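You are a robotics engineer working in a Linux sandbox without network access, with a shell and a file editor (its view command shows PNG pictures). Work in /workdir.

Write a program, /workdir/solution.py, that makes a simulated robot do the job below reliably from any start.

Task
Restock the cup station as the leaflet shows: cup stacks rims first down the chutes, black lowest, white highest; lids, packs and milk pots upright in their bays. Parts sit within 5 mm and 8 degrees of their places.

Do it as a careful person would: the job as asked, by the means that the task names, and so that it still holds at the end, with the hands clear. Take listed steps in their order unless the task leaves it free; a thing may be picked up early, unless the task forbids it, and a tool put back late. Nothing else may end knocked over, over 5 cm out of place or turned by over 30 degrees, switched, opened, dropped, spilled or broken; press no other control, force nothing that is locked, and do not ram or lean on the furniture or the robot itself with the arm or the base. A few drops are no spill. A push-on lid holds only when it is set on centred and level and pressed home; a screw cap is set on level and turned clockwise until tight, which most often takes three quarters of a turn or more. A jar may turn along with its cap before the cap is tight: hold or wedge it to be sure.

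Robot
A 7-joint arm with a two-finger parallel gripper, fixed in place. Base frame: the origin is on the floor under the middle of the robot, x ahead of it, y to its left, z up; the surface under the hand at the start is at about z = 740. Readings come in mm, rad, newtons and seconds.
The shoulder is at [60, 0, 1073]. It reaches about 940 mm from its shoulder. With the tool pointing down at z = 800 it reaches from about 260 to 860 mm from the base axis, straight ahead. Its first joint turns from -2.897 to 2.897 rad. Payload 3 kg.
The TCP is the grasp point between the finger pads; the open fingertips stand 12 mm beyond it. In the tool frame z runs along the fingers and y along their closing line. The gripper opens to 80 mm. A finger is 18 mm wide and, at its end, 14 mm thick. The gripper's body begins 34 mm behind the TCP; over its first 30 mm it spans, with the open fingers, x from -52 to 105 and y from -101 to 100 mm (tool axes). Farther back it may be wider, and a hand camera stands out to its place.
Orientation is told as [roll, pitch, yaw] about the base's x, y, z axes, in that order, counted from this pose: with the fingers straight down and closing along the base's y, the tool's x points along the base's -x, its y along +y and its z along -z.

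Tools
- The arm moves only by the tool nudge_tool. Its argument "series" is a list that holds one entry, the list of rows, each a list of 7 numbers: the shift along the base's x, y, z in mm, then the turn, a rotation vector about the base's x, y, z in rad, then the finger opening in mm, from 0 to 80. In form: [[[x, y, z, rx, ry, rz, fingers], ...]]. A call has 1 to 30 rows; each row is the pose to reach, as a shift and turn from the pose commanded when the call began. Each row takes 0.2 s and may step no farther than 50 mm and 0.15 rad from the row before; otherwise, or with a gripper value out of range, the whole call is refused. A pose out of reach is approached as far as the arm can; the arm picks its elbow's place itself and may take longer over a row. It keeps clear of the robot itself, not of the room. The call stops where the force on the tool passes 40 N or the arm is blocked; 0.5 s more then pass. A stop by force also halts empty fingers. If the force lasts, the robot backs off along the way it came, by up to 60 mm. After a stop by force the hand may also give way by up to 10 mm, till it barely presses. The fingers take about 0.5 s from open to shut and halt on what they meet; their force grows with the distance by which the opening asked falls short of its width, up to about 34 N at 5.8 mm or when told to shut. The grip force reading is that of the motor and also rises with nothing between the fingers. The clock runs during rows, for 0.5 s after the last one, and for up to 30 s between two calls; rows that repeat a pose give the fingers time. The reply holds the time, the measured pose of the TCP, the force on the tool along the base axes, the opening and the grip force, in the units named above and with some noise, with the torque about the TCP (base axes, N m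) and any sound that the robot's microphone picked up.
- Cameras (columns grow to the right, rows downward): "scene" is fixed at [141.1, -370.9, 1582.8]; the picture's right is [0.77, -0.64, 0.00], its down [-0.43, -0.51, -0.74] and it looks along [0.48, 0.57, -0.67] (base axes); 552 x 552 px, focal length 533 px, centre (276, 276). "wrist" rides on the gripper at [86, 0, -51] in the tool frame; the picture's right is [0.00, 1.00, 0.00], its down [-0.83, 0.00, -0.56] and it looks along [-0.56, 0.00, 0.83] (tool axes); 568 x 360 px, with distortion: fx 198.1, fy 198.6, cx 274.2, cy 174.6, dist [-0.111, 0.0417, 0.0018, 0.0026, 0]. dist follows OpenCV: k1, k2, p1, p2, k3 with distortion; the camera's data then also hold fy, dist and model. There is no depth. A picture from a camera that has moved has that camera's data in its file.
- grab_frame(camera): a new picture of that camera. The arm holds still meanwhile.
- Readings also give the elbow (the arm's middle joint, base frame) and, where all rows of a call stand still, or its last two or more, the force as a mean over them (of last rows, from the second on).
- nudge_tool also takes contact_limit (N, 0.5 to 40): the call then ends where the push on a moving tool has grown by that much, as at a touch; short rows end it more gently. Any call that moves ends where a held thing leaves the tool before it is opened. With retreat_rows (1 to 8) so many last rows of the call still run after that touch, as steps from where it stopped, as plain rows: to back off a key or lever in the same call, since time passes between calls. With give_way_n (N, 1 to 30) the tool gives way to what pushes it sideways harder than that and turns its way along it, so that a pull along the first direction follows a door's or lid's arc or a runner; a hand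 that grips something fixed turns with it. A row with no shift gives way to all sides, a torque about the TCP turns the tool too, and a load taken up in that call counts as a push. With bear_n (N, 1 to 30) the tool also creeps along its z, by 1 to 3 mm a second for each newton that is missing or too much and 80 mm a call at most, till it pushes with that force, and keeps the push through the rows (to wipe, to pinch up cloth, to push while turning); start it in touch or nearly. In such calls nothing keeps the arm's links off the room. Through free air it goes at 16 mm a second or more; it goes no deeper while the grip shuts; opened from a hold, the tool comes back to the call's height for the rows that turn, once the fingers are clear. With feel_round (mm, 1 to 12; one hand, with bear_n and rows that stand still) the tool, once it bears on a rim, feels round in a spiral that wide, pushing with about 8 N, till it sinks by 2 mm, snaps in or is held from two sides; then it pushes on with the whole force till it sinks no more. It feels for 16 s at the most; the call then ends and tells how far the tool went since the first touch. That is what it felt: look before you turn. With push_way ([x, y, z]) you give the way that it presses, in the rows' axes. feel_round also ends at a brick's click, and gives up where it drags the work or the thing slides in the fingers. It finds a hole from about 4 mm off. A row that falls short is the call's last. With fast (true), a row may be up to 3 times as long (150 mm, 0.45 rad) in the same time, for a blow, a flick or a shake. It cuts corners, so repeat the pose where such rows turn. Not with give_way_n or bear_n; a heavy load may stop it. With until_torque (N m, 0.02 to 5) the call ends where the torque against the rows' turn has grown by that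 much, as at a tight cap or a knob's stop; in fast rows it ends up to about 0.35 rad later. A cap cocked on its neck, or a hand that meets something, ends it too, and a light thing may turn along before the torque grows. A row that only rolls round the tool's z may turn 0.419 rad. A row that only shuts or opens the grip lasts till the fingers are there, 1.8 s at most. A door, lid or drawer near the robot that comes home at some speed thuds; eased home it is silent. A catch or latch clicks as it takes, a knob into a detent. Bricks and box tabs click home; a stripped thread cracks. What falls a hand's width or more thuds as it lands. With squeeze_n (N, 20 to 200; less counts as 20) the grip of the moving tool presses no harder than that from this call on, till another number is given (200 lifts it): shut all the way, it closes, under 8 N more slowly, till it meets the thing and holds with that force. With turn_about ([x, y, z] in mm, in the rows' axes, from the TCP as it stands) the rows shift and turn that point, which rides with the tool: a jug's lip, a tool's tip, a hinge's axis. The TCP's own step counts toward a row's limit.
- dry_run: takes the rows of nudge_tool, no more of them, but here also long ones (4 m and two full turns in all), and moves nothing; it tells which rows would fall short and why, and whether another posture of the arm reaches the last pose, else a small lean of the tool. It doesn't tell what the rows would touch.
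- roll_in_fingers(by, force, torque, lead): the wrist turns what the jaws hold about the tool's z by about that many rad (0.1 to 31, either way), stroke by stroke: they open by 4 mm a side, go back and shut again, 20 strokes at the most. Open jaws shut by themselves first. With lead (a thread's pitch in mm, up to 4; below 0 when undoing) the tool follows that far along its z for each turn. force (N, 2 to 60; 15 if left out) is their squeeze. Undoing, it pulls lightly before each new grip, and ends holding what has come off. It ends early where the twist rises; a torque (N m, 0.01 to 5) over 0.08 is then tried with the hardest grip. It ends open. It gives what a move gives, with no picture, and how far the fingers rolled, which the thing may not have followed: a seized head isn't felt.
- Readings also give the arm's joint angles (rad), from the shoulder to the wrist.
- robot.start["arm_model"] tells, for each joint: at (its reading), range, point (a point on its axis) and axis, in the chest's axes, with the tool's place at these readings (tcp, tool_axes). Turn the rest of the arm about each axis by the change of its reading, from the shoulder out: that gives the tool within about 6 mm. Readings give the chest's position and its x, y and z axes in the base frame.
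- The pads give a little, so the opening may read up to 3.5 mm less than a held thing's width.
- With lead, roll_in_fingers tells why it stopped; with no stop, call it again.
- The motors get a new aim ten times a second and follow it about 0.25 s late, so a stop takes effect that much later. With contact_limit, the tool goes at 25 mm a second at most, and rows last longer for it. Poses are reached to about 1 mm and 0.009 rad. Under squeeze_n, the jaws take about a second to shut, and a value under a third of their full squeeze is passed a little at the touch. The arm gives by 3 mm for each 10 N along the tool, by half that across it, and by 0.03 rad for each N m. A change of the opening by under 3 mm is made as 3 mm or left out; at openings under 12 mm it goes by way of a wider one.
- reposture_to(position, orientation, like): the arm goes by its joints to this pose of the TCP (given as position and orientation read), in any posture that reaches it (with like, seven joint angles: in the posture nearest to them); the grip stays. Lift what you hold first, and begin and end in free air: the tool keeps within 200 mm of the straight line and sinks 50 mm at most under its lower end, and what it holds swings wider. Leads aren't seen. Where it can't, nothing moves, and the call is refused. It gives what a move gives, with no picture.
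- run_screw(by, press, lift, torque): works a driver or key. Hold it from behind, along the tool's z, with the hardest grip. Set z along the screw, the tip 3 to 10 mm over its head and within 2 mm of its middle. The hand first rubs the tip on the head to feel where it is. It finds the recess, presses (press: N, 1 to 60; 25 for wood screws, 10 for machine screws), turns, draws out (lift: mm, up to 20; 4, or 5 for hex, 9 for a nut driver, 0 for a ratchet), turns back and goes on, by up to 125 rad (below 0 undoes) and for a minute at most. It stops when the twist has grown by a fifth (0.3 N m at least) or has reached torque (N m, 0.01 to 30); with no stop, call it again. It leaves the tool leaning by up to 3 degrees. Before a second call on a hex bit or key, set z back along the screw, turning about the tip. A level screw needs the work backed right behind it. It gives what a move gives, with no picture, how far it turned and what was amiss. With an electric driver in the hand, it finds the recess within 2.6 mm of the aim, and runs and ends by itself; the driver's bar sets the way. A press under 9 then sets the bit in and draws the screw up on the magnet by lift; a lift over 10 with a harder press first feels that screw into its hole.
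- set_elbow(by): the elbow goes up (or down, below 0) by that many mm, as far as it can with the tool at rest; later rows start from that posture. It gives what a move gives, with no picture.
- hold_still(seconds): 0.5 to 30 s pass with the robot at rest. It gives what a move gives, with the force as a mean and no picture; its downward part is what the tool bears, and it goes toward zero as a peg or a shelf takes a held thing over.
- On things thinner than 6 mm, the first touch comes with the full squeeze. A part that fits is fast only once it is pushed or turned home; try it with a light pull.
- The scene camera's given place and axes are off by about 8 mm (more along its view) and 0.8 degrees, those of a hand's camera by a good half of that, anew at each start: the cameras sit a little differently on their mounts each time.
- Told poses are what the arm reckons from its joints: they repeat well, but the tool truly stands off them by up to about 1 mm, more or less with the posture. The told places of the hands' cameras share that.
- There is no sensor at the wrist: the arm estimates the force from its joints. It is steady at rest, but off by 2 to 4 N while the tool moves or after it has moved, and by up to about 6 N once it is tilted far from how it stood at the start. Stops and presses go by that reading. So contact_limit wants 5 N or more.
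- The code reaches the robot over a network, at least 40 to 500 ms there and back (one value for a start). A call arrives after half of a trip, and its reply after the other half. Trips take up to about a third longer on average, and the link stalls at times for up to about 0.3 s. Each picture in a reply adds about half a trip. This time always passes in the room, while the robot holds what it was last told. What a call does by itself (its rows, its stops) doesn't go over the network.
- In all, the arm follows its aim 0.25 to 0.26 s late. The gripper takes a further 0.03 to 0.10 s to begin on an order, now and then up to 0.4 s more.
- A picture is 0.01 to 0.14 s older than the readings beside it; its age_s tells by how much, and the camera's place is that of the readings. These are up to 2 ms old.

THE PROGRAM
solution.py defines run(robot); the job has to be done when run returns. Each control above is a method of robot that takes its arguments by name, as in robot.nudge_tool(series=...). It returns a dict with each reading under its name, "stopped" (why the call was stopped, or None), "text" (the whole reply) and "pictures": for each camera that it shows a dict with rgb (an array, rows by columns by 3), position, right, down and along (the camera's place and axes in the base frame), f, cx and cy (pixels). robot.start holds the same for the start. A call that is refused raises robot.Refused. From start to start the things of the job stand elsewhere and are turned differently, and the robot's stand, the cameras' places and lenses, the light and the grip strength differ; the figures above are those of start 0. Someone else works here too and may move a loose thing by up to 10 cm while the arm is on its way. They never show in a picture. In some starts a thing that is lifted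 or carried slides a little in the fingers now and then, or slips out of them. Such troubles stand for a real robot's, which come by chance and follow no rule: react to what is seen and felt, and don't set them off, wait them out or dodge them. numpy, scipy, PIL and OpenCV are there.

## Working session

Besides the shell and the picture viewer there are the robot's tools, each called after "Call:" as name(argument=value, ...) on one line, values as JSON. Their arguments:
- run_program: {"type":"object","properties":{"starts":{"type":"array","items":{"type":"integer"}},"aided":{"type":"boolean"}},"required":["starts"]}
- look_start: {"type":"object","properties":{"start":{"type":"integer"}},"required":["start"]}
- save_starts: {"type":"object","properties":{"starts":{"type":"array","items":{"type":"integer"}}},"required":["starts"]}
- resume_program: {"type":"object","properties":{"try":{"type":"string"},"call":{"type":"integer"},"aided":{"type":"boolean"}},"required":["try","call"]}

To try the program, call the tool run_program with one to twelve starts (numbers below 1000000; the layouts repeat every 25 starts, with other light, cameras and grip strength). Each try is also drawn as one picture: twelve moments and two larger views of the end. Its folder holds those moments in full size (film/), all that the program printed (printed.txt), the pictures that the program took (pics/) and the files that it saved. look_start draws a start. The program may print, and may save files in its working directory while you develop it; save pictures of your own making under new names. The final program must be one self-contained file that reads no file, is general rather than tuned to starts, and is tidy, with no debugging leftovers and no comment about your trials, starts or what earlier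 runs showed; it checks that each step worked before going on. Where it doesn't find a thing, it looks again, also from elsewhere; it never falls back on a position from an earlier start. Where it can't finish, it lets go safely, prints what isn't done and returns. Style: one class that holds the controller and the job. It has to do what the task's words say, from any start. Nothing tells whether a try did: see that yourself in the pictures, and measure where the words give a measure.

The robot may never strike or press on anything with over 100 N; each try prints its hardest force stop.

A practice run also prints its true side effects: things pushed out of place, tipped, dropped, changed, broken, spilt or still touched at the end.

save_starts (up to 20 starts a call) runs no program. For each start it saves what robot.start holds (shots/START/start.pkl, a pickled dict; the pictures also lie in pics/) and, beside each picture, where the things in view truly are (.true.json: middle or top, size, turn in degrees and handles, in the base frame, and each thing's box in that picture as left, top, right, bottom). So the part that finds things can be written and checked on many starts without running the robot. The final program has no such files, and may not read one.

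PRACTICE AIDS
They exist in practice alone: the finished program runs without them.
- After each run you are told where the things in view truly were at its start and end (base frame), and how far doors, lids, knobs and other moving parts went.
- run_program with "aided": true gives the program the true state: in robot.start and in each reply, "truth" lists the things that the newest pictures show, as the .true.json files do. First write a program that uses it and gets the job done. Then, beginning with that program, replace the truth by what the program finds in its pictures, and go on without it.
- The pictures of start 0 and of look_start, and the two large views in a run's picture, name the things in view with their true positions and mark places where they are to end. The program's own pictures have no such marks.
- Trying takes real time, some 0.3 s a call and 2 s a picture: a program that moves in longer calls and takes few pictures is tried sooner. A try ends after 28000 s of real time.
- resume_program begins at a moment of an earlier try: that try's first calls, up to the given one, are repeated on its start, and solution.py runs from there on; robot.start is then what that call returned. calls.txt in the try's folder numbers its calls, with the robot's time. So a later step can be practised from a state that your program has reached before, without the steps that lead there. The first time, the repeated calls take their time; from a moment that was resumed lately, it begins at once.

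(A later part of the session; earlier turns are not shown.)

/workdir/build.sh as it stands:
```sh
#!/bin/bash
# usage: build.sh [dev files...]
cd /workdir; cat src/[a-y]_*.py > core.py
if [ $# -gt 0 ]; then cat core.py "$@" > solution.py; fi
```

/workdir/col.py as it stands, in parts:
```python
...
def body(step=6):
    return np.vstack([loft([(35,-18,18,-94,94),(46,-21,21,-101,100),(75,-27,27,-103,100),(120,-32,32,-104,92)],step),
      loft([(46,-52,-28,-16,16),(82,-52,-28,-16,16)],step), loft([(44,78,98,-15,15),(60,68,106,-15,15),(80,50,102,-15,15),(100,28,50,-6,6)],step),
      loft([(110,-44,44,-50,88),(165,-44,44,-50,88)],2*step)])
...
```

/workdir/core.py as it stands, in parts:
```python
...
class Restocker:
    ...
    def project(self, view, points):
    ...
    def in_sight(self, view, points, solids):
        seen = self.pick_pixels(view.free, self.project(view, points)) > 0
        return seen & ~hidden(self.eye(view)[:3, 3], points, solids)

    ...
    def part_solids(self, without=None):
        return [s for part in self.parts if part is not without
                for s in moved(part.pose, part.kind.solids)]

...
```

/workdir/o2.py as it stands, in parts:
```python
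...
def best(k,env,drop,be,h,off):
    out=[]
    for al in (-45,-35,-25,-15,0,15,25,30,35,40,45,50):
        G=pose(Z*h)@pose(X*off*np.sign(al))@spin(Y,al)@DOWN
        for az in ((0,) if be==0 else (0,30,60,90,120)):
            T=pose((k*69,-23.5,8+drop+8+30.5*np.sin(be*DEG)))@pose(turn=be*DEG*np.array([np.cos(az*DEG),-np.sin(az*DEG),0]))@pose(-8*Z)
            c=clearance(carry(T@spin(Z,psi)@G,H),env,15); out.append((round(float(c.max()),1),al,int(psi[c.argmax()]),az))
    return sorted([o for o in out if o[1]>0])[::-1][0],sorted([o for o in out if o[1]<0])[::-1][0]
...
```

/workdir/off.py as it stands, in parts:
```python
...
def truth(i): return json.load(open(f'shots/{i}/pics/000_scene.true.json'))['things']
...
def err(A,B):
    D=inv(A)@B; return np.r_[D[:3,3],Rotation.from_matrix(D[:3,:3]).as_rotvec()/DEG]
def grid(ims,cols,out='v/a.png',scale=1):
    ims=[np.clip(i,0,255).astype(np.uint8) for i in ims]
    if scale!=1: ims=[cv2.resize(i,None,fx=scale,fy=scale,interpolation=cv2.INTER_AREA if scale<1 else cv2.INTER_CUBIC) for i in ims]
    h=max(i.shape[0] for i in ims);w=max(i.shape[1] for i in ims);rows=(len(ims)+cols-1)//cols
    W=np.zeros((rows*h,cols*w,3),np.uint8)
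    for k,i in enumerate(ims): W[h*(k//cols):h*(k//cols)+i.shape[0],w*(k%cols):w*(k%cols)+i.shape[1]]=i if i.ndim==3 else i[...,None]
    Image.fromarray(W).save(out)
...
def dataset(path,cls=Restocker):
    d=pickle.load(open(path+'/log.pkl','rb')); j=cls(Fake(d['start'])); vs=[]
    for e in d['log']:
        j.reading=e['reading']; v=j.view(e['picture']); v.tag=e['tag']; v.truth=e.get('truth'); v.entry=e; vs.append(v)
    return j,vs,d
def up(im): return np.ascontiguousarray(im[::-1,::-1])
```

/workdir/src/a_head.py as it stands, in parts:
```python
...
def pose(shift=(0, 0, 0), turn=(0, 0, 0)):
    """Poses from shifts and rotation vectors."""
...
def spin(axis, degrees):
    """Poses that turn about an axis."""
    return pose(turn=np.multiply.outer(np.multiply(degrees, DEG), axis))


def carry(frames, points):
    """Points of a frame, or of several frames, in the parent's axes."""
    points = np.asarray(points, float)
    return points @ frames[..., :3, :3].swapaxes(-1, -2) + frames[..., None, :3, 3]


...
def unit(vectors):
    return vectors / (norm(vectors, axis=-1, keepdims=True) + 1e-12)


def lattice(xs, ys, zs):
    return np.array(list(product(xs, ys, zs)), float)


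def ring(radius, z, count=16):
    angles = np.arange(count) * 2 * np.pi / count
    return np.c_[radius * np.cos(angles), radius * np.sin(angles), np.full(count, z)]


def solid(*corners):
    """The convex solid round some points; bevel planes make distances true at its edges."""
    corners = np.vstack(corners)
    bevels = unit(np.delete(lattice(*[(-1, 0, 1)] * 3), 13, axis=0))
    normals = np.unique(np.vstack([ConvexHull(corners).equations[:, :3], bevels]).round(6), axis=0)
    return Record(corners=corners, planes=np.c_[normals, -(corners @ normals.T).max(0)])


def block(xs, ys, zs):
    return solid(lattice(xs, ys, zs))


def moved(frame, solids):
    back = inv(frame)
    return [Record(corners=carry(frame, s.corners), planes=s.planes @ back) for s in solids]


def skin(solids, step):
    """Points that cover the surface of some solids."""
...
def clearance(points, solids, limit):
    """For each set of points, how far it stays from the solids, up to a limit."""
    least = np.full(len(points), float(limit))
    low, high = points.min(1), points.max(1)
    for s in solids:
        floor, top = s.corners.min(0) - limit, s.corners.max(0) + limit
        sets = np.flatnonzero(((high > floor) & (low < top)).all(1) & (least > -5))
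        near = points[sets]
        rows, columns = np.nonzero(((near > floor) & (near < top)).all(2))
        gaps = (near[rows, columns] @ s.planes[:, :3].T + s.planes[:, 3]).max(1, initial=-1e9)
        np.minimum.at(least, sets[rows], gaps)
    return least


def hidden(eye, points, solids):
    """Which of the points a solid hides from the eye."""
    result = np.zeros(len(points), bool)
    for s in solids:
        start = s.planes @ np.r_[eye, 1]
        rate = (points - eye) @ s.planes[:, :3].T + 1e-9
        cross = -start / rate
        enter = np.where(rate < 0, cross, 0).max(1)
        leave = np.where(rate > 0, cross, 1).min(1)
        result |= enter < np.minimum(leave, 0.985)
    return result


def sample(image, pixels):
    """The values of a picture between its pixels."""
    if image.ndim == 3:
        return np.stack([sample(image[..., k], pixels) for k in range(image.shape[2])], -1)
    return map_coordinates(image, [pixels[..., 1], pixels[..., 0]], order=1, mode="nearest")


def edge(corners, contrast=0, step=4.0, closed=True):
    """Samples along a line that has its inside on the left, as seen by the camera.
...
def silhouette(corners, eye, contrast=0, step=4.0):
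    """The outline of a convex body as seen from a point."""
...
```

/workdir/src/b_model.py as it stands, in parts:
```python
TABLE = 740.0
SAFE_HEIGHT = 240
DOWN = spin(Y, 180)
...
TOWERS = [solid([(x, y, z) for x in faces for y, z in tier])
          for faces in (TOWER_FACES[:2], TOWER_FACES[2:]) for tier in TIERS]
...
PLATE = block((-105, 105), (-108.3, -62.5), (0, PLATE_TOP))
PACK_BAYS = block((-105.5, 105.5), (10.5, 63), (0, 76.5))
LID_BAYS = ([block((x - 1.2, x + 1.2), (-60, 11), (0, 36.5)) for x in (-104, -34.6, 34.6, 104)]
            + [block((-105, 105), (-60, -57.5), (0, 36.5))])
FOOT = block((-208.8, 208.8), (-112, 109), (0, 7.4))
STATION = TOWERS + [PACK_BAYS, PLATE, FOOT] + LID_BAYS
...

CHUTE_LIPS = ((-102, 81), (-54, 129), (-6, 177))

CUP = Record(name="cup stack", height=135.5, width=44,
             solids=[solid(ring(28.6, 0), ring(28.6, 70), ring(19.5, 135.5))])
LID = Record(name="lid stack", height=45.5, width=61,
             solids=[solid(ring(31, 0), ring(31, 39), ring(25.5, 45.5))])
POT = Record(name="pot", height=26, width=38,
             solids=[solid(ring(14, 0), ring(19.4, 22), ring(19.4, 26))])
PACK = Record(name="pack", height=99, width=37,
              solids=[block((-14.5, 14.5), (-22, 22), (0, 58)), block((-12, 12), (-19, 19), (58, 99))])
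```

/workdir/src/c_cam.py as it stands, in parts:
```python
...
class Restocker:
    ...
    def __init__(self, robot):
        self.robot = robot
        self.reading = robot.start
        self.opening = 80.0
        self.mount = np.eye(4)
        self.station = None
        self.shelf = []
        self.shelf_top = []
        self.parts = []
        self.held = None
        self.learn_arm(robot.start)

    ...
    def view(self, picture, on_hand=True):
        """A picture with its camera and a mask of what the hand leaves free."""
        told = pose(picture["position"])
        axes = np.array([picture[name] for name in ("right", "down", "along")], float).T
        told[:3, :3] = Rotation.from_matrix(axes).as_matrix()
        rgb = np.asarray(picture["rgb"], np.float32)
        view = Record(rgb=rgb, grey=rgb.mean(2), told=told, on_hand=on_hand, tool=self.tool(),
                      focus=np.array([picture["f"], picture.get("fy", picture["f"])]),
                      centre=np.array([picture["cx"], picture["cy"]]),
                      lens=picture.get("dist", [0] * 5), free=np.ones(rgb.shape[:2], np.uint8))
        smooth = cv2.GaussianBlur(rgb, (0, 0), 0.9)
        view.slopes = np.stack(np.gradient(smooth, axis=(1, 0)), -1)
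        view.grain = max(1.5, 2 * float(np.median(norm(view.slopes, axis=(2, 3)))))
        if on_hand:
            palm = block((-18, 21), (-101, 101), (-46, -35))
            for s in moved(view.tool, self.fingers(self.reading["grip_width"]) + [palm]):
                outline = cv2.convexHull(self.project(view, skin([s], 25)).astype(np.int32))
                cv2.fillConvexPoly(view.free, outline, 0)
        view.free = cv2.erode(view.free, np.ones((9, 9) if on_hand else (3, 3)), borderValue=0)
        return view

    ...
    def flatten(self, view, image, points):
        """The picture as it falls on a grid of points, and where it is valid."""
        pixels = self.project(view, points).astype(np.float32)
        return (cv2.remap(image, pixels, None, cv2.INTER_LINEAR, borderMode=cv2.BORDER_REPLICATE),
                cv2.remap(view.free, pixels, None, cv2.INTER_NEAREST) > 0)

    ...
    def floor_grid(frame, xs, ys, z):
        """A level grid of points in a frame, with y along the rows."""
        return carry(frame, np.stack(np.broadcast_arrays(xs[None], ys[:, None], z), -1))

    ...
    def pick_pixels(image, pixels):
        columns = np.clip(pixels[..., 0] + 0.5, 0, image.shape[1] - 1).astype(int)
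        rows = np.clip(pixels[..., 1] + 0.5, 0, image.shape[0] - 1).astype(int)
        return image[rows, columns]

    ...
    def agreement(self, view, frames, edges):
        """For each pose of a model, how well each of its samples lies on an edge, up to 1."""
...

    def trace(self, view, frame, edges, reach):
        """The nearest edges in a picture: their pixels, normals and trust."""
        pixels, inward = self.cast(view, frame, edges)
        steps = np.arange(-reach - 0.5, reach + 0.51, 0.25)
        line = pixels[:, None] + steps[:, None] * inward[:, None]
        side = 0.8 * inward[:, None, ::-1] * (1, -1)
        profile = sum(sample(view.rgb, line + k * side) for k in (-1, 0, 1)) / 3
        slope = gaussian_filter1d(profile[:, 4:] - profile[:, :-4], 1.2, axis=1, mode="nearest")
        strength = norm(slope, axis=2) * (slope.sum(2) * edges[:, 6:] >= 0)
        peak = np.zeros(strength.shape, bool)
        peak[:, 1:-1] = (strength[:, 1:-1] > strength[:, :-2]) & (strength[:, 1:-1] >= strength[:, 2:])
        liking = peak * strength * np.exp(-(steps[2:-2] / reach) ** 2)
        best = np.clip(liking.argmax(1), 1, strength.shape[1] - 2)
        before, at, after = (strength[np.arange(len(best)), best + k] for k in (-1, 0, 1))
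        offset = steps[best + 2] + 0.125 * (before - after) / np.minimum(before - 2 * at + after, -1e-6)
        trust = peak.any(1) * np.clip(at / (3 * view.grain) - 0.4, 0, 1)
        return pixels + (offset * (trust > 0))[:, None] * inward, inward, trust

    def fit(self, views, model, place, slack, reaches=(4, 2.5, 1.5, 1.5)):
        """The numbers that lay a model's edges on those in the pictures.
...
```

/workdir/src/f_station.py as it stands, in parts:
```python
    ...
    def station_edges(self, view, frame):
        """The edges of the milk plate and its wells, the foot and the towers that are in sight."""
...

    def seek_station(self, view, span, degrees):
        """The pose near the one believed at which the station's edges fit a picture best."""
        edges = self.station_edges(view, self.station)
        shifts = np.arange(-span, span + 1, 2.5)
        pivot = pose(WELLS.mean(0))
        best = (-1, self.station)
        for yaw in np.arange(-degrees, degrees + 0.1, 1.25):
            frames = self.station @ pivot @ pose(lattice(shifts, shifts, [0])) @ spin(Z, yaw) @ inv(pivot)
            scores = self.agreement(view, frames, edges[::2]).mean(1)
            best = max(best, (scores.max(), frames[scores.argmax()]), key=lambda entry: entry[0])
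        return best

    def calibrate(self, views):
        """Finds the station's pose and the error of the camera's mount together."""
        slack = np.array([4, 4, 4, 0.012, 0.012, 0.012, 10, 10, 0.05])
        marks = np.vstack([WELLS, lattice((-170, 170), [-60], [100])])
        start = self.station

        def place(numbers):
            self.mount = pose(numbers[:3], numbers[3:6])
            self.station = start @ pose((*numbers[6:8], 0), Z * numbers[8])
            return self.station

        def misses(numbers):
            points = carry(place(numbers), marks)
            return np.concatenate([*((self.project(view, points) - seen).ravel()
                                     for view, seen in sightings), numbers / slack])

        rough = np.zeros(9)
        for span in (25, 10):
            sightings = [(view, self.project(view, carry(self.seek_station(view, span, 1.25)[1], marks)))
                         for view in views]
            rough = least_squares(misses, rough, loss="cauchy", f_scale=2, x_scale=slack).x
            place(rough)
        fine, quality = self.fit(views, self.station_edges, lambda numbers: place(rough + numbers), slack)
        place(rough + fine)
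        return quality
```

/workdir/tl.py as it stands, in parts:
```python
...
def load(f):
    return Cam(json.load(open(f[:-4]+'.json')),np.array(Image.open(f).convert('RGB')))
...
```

View /workdir/v/a.png

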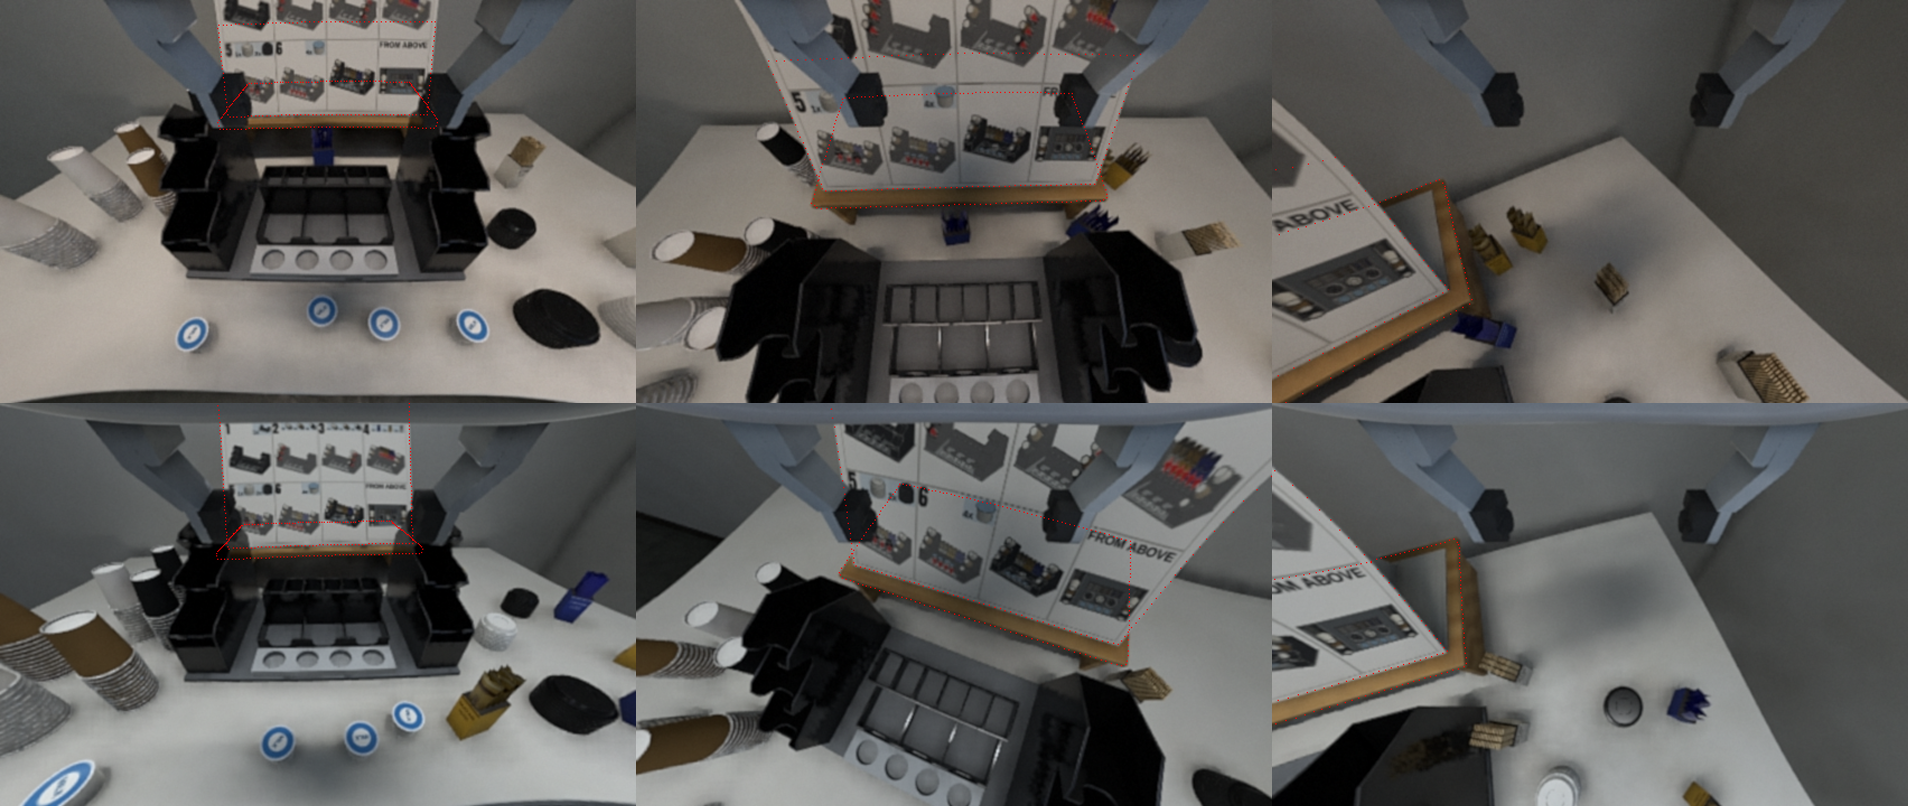

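```bash
cd /workdir; cat >> off.py <<'E'
def true_parts(things):
    out=[]
    for t in things:
        n=t['name']
        if 'station' in n or 'leaf' in n: continue
        kind=CUP if 'cup' in n else LID if 'lid' in n else POT if 'pot' in n else PACK
        out.append(Record(kind=kind,sort=n.split()[0],pose=pose((*t['centre'][:2],740))@spin(Z,t['yaw'])))
    return out
E
cat > o11.py <<'E'
from off import *
cal=pickle.load(open('cal.pkl','rb')); rows={}; col={}; rng=np.random.default_rng(1)
for i in range(1,13):
    j,vs,d=dataset(f'runs/009_start{i}'); j.mount,j.station=cal[i]; j.parts=true_parts(truth(i))
    for v in vs:
        eye=j.eye(v)[:3,3]; P=carry(j.station,lattice(range(-500,501,20),range(-220,300,20),[0])); ok=j.in_sight(v,P,moved(j.station,STATION)+j.part_solids())
        white=np.median(sample(v.rgb,j.project(v,P[ok])),0)
        col.setdefault(('table',i),[]).append(white)
        for p in j.parts:
            c=carry(p.pose,[Z*p.kind.height/2]); dist=norm(c[0]-eye); others=moved(j.station,STATION)+j.part_solids(p)
            if dist>420 or not j.in_sight(v,c,others)[0]: continue
            px=j.project(v,c)[0]; r=int(75*198/dist)
            if min(px)>r and px[0]<568-r and px[1]<360-r: rows.setdefault((p.kind.name,p.sort),[]).append(cv2.resize(up(v.rgb[int(px[1])-r:int(px[1])+r,int(px[0])-r:int(px[0])+r]),(160,160),interpolation=cv2.INTER_CUBIC))
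            for nm,rad,z in {'cup stack':[('cone',22,100),('top',8,135)],'lid stack':[('top',18,45)],'pack':[('box',0,30),('fill',0,80)]}[p.kind.name]:
                if rad==0:
                    e=carry(inv(p.pose),[eye])[0]-Z*z; 
                    if norm(e[:2])<.3*e[2] and nm=='box': continue
                    q=Z*z+unit(e*[1,1,0])*(14 if nm=='box' else 0)+lattice((-4,0,4),(-4,0,4),(-5,0,5))
                else:
                    q=ring(rad,z,24); e=carry(inv(p.pose),[eye])[0]
                    if nm=='cone': q=q[(unit(q*[1,1,0])+Z*.1)@unit(e-Z*z)>.25]
                if len(q): col.setdefault((p.kind.name,p.sort,nm),[]).append(np.median(sample(v.rgb,j.project(v,carry(p.pose,q))),0)/white)
for k,c in sorted(col.items(),key=str):
    c=np.array(c)
    if k[0]=='table': print(c.min(0).round(),c.max(0).round(),end=' '); continue
    l=c.mean(1); n=c/(l[:,None]+.03); print(k,len(c),'lum',np.percentile(l,(2,50,98)),'r-b',np.percentile(n[:,0]-n[:,2],(2,50,98)),'r-g',np.percentile(n[:,0]-n[:,1],(2,50,98)))
grid([r[k] for key,r in sorted(rows.items()) for k in rng.choice(len(r),12,replace=False)],12)
E
time python3 o11.py
```

```text
('cup stack', 'black', 'cone') 46 lum [0.04 0.08 0.15] r-b [-0.16 -0.05  0.02] r-g [-0.11 -0.03  0.05]
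('cup stack', 'black', 'top') 46 lum [0.85 1.35 1.55] r-b [-0.07 -0.04 -0.01] r-g [-0.04 -0.01  0.  ]
('cup stack', 'brown', 'cone') 79 lum [0.26 0.34 0.4 ] r-b [0.52 0.64 0.7 ] r-g [0.21 0.27 0.31]
('cup stack', 'brown', 'top') 82 lum [0.29 1.32 1.49] r-b [-0.13 -0.03  0.64] r-g [-0.04 -0.01  0.28]
('cup stack', 'white', 'cone') 48 lum [0.59 0.82 0.97] r-b [-0.08 -0.03  0.04] r-g [-0.03 -0.01  0.02]
('cup stack', 'white', 'top') 50 lum [0.91 1.2  1.45] r-b [-0.09 -0.04 -0.02] r-g [-0.03 -0.01  0.  ]
('lid stack', 'black', 'top') 67 lum [0.06 0.13 0.86] r-b [-0.38 -0.06  0.01] r-g [-0.14 -0.02  0.02]
('lid stack', 'white', 'top') 46 lum [0.89 1.32 1.53] r-b [-0.12 -0.04 -0.01] r-g [-0.05 -0.01  0.  ]
('pack', 'coffee', 'box') 44 lum [0.01 0.25 0.46] r-b [-1.16 -0.82 -0.01] r-g [-0.19 -0.13 -0.02]
('pack', 'coffee', 'fill') 55 lum [0.08 0.14 0.27] r-b [-1.82 -1.22 -0.3 ] r-g [-0.09 -0.03  0.03]
('pack', 'stirrer', 'box') 45 lum [0.32 0.58 0.91] r-b [-0.09  0.02  0.2 ] r-g [-0.05 -0.    0.07]
('pack', 'stirrer', 'fill') 55 lum [0.36 0.5  0.79] r-b [0.21 0.34 0.49] r-g [0.05 0.12 0.2 ]
('pack', 'sugar', 'box') 43 lum [0.24 0.41 0.52] r-b [0.55 0.91 1.06] r-g [0.14 0.26 0.32]
('pack', 'sugar', 'fill') 52 lum [0.11 0.19 0.51] r-b [0.24 0.68 1.11] r-g [0.04 0.22 0.42]
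[119. 110. 104.] [159. 154. 146.] [114. 112. 110.] [163. 162. 163.] [115. 112. 109.] [155. 156. 155.] [139. 136. 129.] [193. 190. 182.] [151. 143. 132.] [180. 171. 157.] [125. 124. 120.] [152. 152. 148.] [119. 117. 118.] [142. 143. 145.] [125. 127. 123.] [153. 155. 153.] [105.  98.  94.] [156. 149. 140.] [148. 143. 138.] [186. 182. 173.] [149. 146. 139.] [203. 204. 198.] [119. 111. 102.] [159. 151. 139.] 
real	0m8.448s
user	0m8.430s
sys	0m0.204s
```

View /workdir/v/a.png

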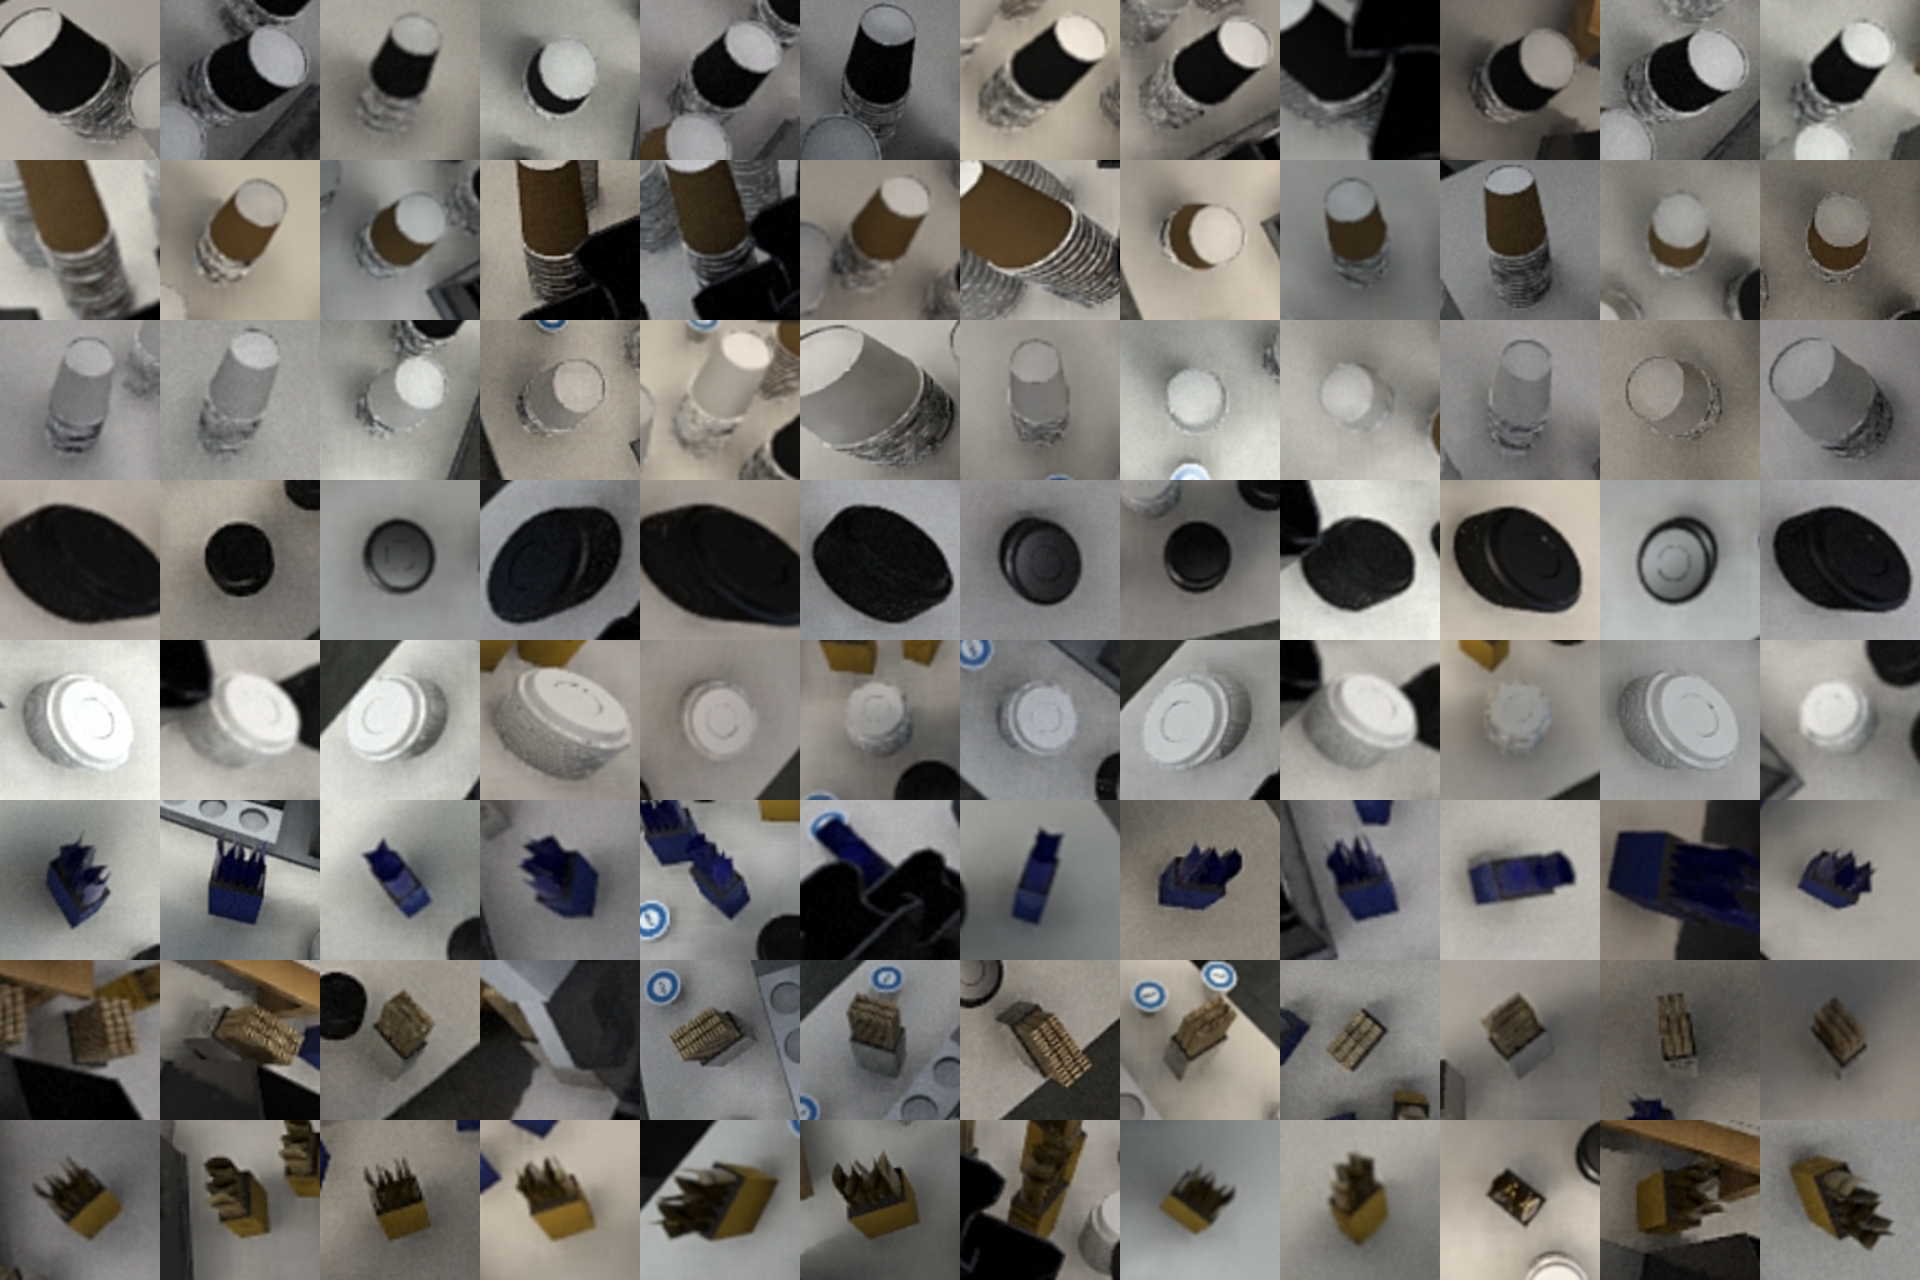

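```bash
cd /workdir; python3 - <<'E'
s=open('/workdir/src/b_model.py').read()
a=s.index('CHUTE_LIPS =')
s=s[:a]+'''
# The shelf with the leaflet, from the middle of its front edge, and the walls round the table.
SHELF_BOARD = block((-226, 226), (0, 190), (88.5, 103.5))
LEAFLET = np.array([(-210, 21, 104), (210, 21, 104), (210, 168, 362), (-210, 168, 362)], float)
SHELF = [SHELF_BOARD, solid(LEAFLET, LEAFLET * (1, 0, 1) + 190 * Y)]
SHELF += [block((x - 8, x + 8), (8, 190), (0, 89)) for x in (-200, 200)]
WALLS = [block((-900, 900), (300, 600), (0, 1200)),
         block((-1000, -690), (-300, 600), (0, 1200)), block((690, 1000), (-300, 600), (0, 1200))]

# Paints: ranges of lightness and of warmth (red less blue), both against the table's colour.
BLACK = (0, 0.24, -0.45, 0.3)
BROWN = (0.18, 0.55, 0.4, 0.85)
WHITE = (0.5, 3, -0.17, 0.15)
GREY = (0.28, 1.2, -0.17, 0.22)
WOOD = (0.28, 1.0, 0.17, 0.58)
YELLOW = (0.15, 0.8, 0.6, 2)
GOLD = (0, 0.55, 0.3, 2)
NAVY = (0, 0.55, -3, -0.35)
BLUE = (0.35, 3, -2, -0.2)


def turned(*profile):
    """A round solid from pairs of radius and height."""
    return solid(*(ring(radius, z, 36) for radius, z in profile))


def facing(points, normals):
    """A patch of surface: rows of a point and its normal."""
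    return np.c_[points, unit(np.broadcast_to(normals, points.shape))]


def band(radius, *heights):
    points = np.vstack([ring(radius, z) for z in heights])
    return facing(points, points * (1, 1, 0) / radius + 0.1 * Z)


CUP = Record(name="cup stack", height=135.5, width=44, disc=(19.1, 135.5),
             solids=[solid(ring(28.6, 0), ring(28.6, 70), ring(19.5, 135.5))],
             bodies=[turned((28, 0), (28, 68)), turned((26.2, 69), (19.1, 135.5))],
             marks=[ring(19.1, 135.5, 36)])
LID = Record(name="lid stack", height=45.5, width=61, disc=(25.5, 45),
             solids=[solid(ring(31, 0), ring(31, 39), ring(25.5, 45.5))],
             bodies=[turned((30.5, 0), (30.5, 38)), turned((26, 39), (25, 45.5))],
             marks=[ring(25, 45.5, 36)])
POT = Record(name="pot", height=26, width=38, disc=(16.3, 25.9),
             solids=[solid(ring(14, 0), ring(19.4, 22), ring(19.4, 26))],
             bodies=[turned((13, 0), (16.6, 24)), turned((19, 24.5), (19, 26))],
             marks=[ring(16.3, 26, 36)])
BOX = block((-14.5, 14.5), (-22, 22), (0, 58))
FILLING = block((-11.5, 11.5), (-18.5, 18.5), (58, 99))
PACK = Record(name="pack", height=99, width=37, disc=None, solids=[BOX, FILLING],
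              bodies=[BOX, FILLING], marks=[BOX.corners[[1, 5, 7, 3]]])
BOX_SIDES = np.vstack([facing(lattice([14.5 * side], (-14, 0, 14), (12, 26, 40)), side * X) for side in (-1, 1)]
                      + [facing(lattice((-8, 0, 8), [22 * side], (8, 16, 24)), side * Y) for side in (-1, 1)])
FILLING_CORE = facing(lattice((-5, 5), (-9, 0, 9), (68, 80)), 0 * Z)
LID_FACES = np.vstack([facing(ring(19, 45.5), Z), band(30.5, 20)])


def sort(name, kind, count, patches, ragged=False):
    """A sort of part; the outline of a ragged filling tells nothing."""
    return Record(name=f"{name} {kind.name}", kind=kind, count=count, patches=patches,
                  outlined=kind.bodies[:1] if ragged else kind.bodies)


CUPS = [sort(name, CUP, 2, [(band(23, 90, 105, 120), paint), (facing(ring(9, 135), Z), WHITE)])
        for name, paint in (("black", BLACK), ("brown", BROWN), ("white", WHITE))]
PACKS = [sort("stirrer", PACK, 2, [(BOX_SIDES, GREY), (FILLING_CORE, WOOD)]),
         sort("sugar", PACK, 2, [(BOX_SIDES, YELLOW), (FILLING_CORE, GOLD)], ragged=True),
         sort("coffee", PACK, 2, [(BOX_SIDES, NAVY), (FILLING_CORE, NAVY)], ragged=True)]
LIDS = [sort("black", LID, 2, [(LID_FACES, BLACK)]), sort("white", LID, 1, [(LID_FACES, WHITE)])]
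MILK = sort("milk", POT, 4, [(facing(ring(13, 26), Z), BLUE)])
SORTS = CUPS + PACKS + LIDS + [MILK]

'''
open('/workdir/src/b_model.py','w').write(s)
s=open('/workdir/src/c_cam.py').read()
s=s.replace("        self.shelf_top = []\n","").replace("view.slopes = np.stack(np.gradient(smooth, axis=(1, 0)), -1)","view.smooth, view.slopes = smooth, np.stack(np.gradient(smooth, axis=(1, 0)), -1)")
s=s.replace("lens=picture.get(\"dist\", [0] * 5), free=","lens=picture.get(\"dist\", [0] * 5), tones=None,\n                      free=")
open('/workdir/src/c_cam.py','w').write(s)
s=open('/workdir/src/a_head.py').read()
s=s.replace('''    result = np.zeros(len(points), bool)
    for s in solids:
        start = s.planes @ np.r_[eye, 1]
''','''    result = np.zeros(len(points), bool)
    low, high = np.vstack([points, eye]).min(0), np.vstack([points, eye]).max(0)
    for s in solids:
        if (s.low > high).any() or (s.high < low).any():
            continue
        start = s.planes @ np.r_[eye, 1]
''')
s=s.replace("floor, top = s.corners.min(0) - limit, s.corners.max(0) + limit","floor, top = s.low - limit, s.high + limit")
s=s.replace("    return Record(corners=corners, planes=np.c_[normals, -(corners @ normals.T).max(0)])","    return bounded(corners, np.c_[normals, -(corners @ normals.T).max(0)])")
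s=s.replace("def solid(*corners):",'''def bounded(corners, planes):
    return Record(corners=corners, planes=planes, low=corners.min(0), high=corners.max(0))


def solid(*corners):''')
s=s.replace("[Record(corners=carry(frame, s.corners), planes=s.planes @ back) for s in solids]","[bounded(carry(frame, s.corners), s.planes @ back) for s in solids]")
open('/workdir/src/a_head.py','w').write(s)
s=open('/workdir/src/f_station.py').read()
s+='''    def find_shelf(self, views):
        """Places the shelf by its own and the leaflet's edges; tells how well they fit."""
        towers = moved(self.station, TOWERS)

        def model(view, frame):
            eye = carry(inv(frame), [self.eye(view)[:3, 3]])[0]
            board = silhouette(SHELF_BOARD.corners, eye, 0, 12)
            edges = np.vstack([board[~hidden(eye, board[:, :3], SHELF[1:2])], edge(LEAFLET, 1, 12)])
            return edges[self.in_sight(view, carry(frame, edges[:, :3]), towers)]

        frame = self.station @ pose(Y * 175)
        for xs, ys, yaws in (([0], range(-60, 91, 3), range(-12, 13)), (range(-120, 121, 3), [0], [0]),
                             (range(-4, 5, 2), range(-4, 5, 2), np.arange(-1, 1.1, 0.5))):
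            steps = (pose(lattice(xs, ys, [0]))[:, None] @ spin(Z, yaws)).reshape(-1, 4, 4)
            score, frame = self.seek(views, model, frame, frame @ steps)
        self.shelf = moved(frame, SHELF + WALLS)
        return score

'''
a=s.index('    def seek_station'); b=s.index('    def calibrate')
s=s[:a]+'''    def seek_station(self, view, span, degrees):
        """The pose near the one believed at which the station's edges fit a picture best."""
        shifts = np.arange(-span, span + 1, 2.5)
        turns = spin(Z, np.arange(-degrees, degrees + 0.1, 1.25))
        steps = (pose(lattice(shifts, shifts, [0]))[:, None] @ turns).reshape(-1, 4, 4)
        return self.seek([view], lambda *seen: self.station_edges(*seen)[::3], self.station,
                         self.station @ steps)

'''+s[b:]
open('/workdir/src/f_station.py','w').write(s)
s=open('/workdir/src/c_cam.py').read()
s=s.replace('''    def trace(self''','''    def seek(self, views, model, frame, trials):
        """Of some poses near a frame, the one at which a model's edges fit best, with its score."""
        total, count = np.zeros(len(trials)), 0
        for view in views:
            edges = model(view, frame)
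            count += len(edges)
            for first in range(0, len(trials) if len(edges) else 0, 1000):
                batch = slice(first, first + 1000)
                total[batch] += self.agreement(view, trials[batch], edges).sum(1)
        return total.max() / max(count, 20), trials[total.argmax()]

    def trace(self''')
open('/workdir/src/c_cam.py','w').write(s)
E
cat > src/g_parts.py <<'E'
    # ----- finding the parts -----

    def furniture(self):
        return moved(self.station, TOWERS + [PACK_BAYS, PLATE] + LID_BAYS) + self.shelf

    def tones(self, view):
        """Lightness and warmth of each pixel, against the table's colour in that picture."""
        if view.tones is None:
            spots = carry(self.station, lattice(range(-600, 601, 30), range(-220, 400, 30), [0]))
            spots = spots[self.in_sight(view, spots, self.furniture() + moved(self.station, [FOOT]))]
            if len(spots) > 15:
                white = np.median(sample(view.smooth, self.project(view, spots)), 0)
            else:
                white = np.percentile(view.smooth, 85, axis=(0, 1))
            colour = view.smooth / np.maximum(white, 30).astype(np.float32)
            light = colour.mean(2)
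            view.tones = np.dstack([light, (colour[..., 0] - colour[..., 2]) / (light + 0.03)])
        return view.tones

    @staticmethod
    def painted(tones, paint):
        return ((tones > paint[::2]) & (tones < paint[1::2])).all(-1)

    def outline(self, part):
        """The edge model of a part among the other things."""
        others = self.furniture() + self.part_solids(part) if part is not self.held else []

        def model(view, frame):
            eye = carry(inv(frame), [self.eye(view)[:3, 3]])[0]
            step = max(1.5, norm(eye - Z * part.kind.height / 2) / 70)
            lines = [(silhouette(body.corners, eye, 0, step), body) for body in part.sort.outlined]
            lines += [(edge(mark, 0, step), None) for mark in part.kind.marks if eye[2] > mark[0, 2] + 5]
            edges = np.vstack([
                line[~hidden(eye, line[:, :3], [body for body in part.kind.bodies if body is not own])]
                for line, own in lines])
            return edges[self.in_sight(view, carry(frame, edges[:, :3]), others)]

        return model

    def colour_match(self, part, views):
        """The share of a part's surface that shows the paints of its sort."""
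        others = self.furniture() + self.part_solids(part)
        shares = []
        for patch, paint in part.sort.patches:
            points, normals = carry(part.pose, patch[:, :3]), patch[:, 3:] @ part.pose[:3, :3].T
            hits = []
            for view in views:
                slant = (unit(self.eye(view)[:3, 3] - points) * normals).sum(1)
                seen = points[((slant > 0.25) | (slant == 0)) & self.in_sight(view, points, others)]
                hits += list(self.painted(self.pick_pixels(self.tones(view), self.project(view, seen)), paint))
            if len(hits) > 4:
                shares.append(np.mean(hits))
        return min(shares, default=0)

    def best_views(self, part, views, count=4):
        """The pictures that show most of a part from nearest."""
        model = self.outline(part)
        middle = carry(part.pose, [Z * part.kind.height / 2])
        near = [view for view in views if self.in_sight(view, middle, [])[0]]
        sizes = [len(model(view, part.pose)) for view in near]
        return [near[k] for k in np.argsort(sizes)[::-1][:count] if sizes[k] > 12]

    def likeness(self, part, views):
        """How well a part's edges and colours fit the pictures, up to 1."""
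        edges = self.seek(views, self.outline(part), part.pose, part.pose[None])[0]
        return edges * min(1, 0.2 + self.colour_match(part, views))

    def refine(self, part, views, reaches=(3, 2, 1.5)):
        """Shifts and turns a part on the table till it fits the pictures."""
        start = part.pose

        def place(numbers):
            frame = pose(turn=Z * numbers[2]) @ start
            frame[:3, 3] = start[:3, 3] + (*numbers[:2], 0)
            return frame

        slack = (5, 5, 1e-6 if part.kind.disc and start[2, 2] ** 2 > 0.9 else 0.15)
        part.pose = place(self.fit(views, self.outline(part), place, slack, reaches)[0])

    def hints(self, kind, views):
        """Places where a part of some kind may stand, by its round top or its filling's colour."""
        xs, ys = np.arange(-640, 640, 2.0), np.arange(-330, 420, 2.0)
        radius, z = kind.disc or (0, 75)
        grid = self.floor_grid(self.station, xs, ys, z)
        offsets = np.arange(-16, 17) * 2.0
        spokes = offsets + 1j * offsets[:, None]
        kernel = np.exp(-((np.abs(spokes) - radius) / 1.8) ** 2)
        kernel = kernel / kernel.sum() * np.exp(2j * np.angle(spokes))
        total, weights = 0, 0.4
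        for view in views:
            eye = self.eye(view)[:3, 3]
            if kind.disc:
                flat, valid = self.flatten(view, view.smooth, grid)
                down, across = np.gradient(flat, axis=(0, 1))
                power = (across ** 2 + down ** 2).sum(2) + (view.grain / 1.5) ** 2
                score = (cv2.filter2D((across ** 2 - down ** 2).sum(2) / power, -1, kernel.real)
                         + cv2.filter2D((2 * across * down).sum(2) / power, -1, kernel.imag))
            else:
                filled = sum(self.painted(self.tones(view), paint) for paint in (WOOD, GOLD, NAVY)) > 0
                flat, valid = self.flatten(view, filled.astype(np.float32), grid)
                score = cv2.GaussianBlur(flat, (0, 0), 5) - 0.5 * cv2.GaussianBlur(flat, (0, 0), 16)
            coarse = grid[2::5, 2::5]
            free = ~hidden(eye, coarse.reshape(-1, 3), self.furniture()).reshape(coarse.shape[:2])
            steep = free * unit(eye - coarse)[..., 2].clip(0) ** 3
            weight = cv2.erode(cv2.resize(steep, valid.shape[::-1]) * valid, np.ones((9, 9)))
            total, weights = total + weight * score, weights + weight
        score = cv2.GaussianBlur(total / weights, (0, 0), 0.8)
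        peaks = (score == cv2.dilate(score, np.ones((21, 21)))) & (score > 0.13)
        return (grid[peaks] - z * Z)[np.argsort(-score[peaks])]

    def room_for(self, part):
        """Whether a part could be where it is believed to be, for the other things there."""
        points = carry(part.pose, skin(part.kind.solids, 20))[None]
        return clearance(points, moved(self.station, STATION) + self.shelf + self.part_solids(part), 1)[0] > -4.5

    def examine(self, sorts, spot, views):
        """The best account of an upright part of one of some like sorts near a spot."""
        part = Record(kind=sorts[0].kind, sort=sorts[0], pose=pose(spot), slot=None, score=0)
        views = self.best_views(part, views)
        if not views:
            return part
        matches = []
        for part.sort in sorts:
            matches.append(self.colour_match(part, views))
        part.sort = sorts[np.argmax(matches)]
        if max(matches) < 0.2:
            return part
        if not part.kind.disc:
            model, shifts = self.outline(part), pose(lattice(range(-8, 9, 2), range(-8, 9, 2), [0]))
            frames = part.pose @ spin(Z, range(0, 180, 10))
            part.pose = max((self.seek(views, model, frame, shifts @ frame) for frame in frames),
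                            key=lambda entry: entry[0])[1]
        self.refine(part, views)
        part.score = self.likeness(part, views) * self.room_for(part)
        return part

    def missing(self, sort):
        return sort.count - sum(part.sort is sort for part in self.parts)

    def find_parts(self, views):
        """Adds the parts that the pictures show and that are still missing."""
        for kind in (CUP, PACK, LID, POT):
            sorts = [sort for sort in SORTS if sort.kind is kind]
            wanted = sum(self.missing(sort) for sort in sorts)
            if not wanted:
                continue
            solids = moved(self.station, [FOOT]) + self.part_solids()
            spots = [spot for spot in self.hints(kind, views)
                     if clearance(spot[None, None] + 3 * Z, solids, 10)[0] > 8]
            found = [self.examine(sorts, spot, views) for spot in spots[:wanted + 6]]
            for part in sorted(found, key=lambda part: -part.score):
                if part.score > LIKENESS and self.missing(part.sort) and self.room_for(part):
                    self.parts.append(part)

E
sed -i 's/^SAFE_HEIGHT = 240/SAFE_HEIGHT = 240\nLIKENESS = 0.3/' src/b_model.py; ./build.sh; cat > o12.py <<'E'
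from off import *
cal=pickle.load(open('cal.pkl','rb')); ims=[]; allp={}
class D(Restocker):
    def examine(s,*a):
        p=super().examine(*a); s.cands.append(p); return p
for i in map(int,sys.argv[1:]):
    j,vs,d=dataset(f'runs/009_start{i}',D); j.mount,j.station=cal[i]; t=time.time(); j.cands=[]
    sc=j.find_shelf([vs[k] for k in (1,7,11,13,14)]); t1=time.time(); sh=carry(inv(j.station),j.shelf[0].corners[[1,5]])
    j.find_parts(vs); T=true_parts(truth(i)); E=[]
    for q in T:
        c=[p for p in j.parts if p.kind is q.kind and norm(p.pose[:2,3]-q.pose[:2,3])<8 and p.sort.name.split()[0]==q.sort]
        if not c: print('  MISS',q.sort,q.kind.name,carry(inv(j.station),[q.pose[:3,3]]),[(p.sort.name,round(p.score,2),norm(p.pose[:2,3]-q.pose[:2,3]).round()) for p in j.cands if norm(p.pose[:2,3]-q.pose[:2,3])<25]); continue
        e=err(q.pose,c[0].pose); E.append((norm(e[:2]),abs((e[5]+90)%180-90) if q.kind is PACK else 0))
    rej=[p for p in j.cands if not any(p is q for q in j.parts)]
    print(i,'shelf',round(sc,2),sh[:,:2].ravel().round(),len(j.parts),'min',{k.name[:3]:(round(float(min([p.score for p in j.parts if p.kind is k],default=0)),2),round(float(max([p.score for p in rej if p.kind is k],default=0)),2)) for k in (CUP,PACK,LID,POT)},'err',np.max(E,0),np.mean(E,0)[0].round(2),round(t1-t,1),round(time.time()-t1,1))
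    pickle.dump(([(SORTS.index(p.sort) if 0 else p.sort.name,p.pose) for p in j.parts],j.shelf),open(f'v/parts{i}.pkl','wb'))
E
export OMP_NUM_THREADS=1 OPENBLAS_NUM_THREADS=1; python3 o12.py 1 2 3 4 5 6 > v/l1 2>&1 & python3 o12.py 7 8 9 10 11 12; wait; cat v/l1
```

```text
7 shelf 0.75 [-226.  178.  226.  178.] 19 min {'cup': (0.57, 0.45), 'pac': (0.71, 0.23), 'lid': (0.61, 0.31), 'pot': (0.89, 0.0)} err [2.24 0.97] 1.11 0.2 8.8
8 shelf 0.83 [-228.  180.  224.  176.] 19 min {'cup': (0.52, 0.37), 'pac': (0.57, 0.18), 'lid': (0.65, 0.26), 'pot': (0.78, 0.0)} err [2.98 2.17] 2.03 0.2 9.2
9 shelf 0.82 [-226.  178.  226.  178.] 19 min {'cup': (0.51, 0.23), 'pac': (0.55, 0.28), 'lid': (0.61, 0.23), 'pot': (0.78, 0.0)} err [2.91 1.61] 1.39 0.2 8.5
10 shelf 0.78 [-232.  184.  220.  180.] 19 min {'cup': (0.54, 0.24), 'pac': (0.57, 0.15), 'lid': (0.56, 0.22), 'pot': (0.75, 0.0)} err [5.46 2.16] 2.57 0.2 8.0
11 shelf 0.8 [-220.  188.  232.  176.] 19 min {'cup': (0.54, 0.22), 'pac': (0.68, 0.23), 'lid': (0.64, 0.25), 'pot': (0.84, 0.0)} err [1.84 1.02] 1.33 0.2 9.6
12 shelf 0.85 [-226.  178.  226.  178.] 19 min {'cup': (0.53, 0.4), 'pac': (0.71, 0.33), 'lid': (0.57, 0.29), 'pot': (0.78, 0.0)} err [3.12 3.16] 0.75 0.2 9.4
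1 shelf 0.76 [-211.  115.  241.  123.] 19 min {'cup': (0.6, 0.33), 'pac': (0.7, 0.31), 'lid': (0.6, 0.23), 'pot': (0.65, 0.0)} err [1.61 0.82] 0.85 0.2 8.2
2 shelf 0.84 [-251.  152.  201.  172.] 19 min {'cup': (0.63, 0.2), 'pac': (0.66, 0.2), 'lid': (0.6, 0.31), 'pot': (0.8, 0.0)} err [2.64 2.  ] 1.5 0.2 8.9
3 shelf 0.8 [-228.  171.  224.  155.] 19 min {'cup': (0.43, 0.26), 'pac': (0.63, 0.24), 'lid': (0.56, 0.22), 'pot': (0.82, 0.0)} err [3.47 2.06] 1.17 0.2 8.2
4 shelf 0.76 [-216.  163.  236.  163.] 19 min {'cup': (0.52, 0.45), 'pac': (0.5, 0.22), 'lid': (0.64, 0.24), 'pot': (0.82, 0.0)} err [2.14 1.13] 1.13 0.2 8.6
  MISS sugar pack [[ 506.76 -109.2     0.  ]] [('stirrer pack', 0, np.float64(15.0)), ('white lid stack', np.float64(0.2), np.float64(4.0)), ('milk pot', 0, np.float64(11.0))]
5 shelf 0.81 [-224.  136.  228.  160.] 18 min {'cup': (0.52, 0.28), 'pac': (0.66, 0.15), 'lid': (0.6, 0.27), 'pot': (0.79, 0.0)} err [1.98 2.5 ] 0.82 0.2 8.5
6 shelf 0.88 [-226.  178.  226.  178.] 19 min {'cup': (0.49, 0.2), 'pac': (0.67, 0.0), 'lid': (0.63, 0.28), 'pot': (0.84, 0.0)} err [4.33 2.71] 1.52 0.2 8.7
```

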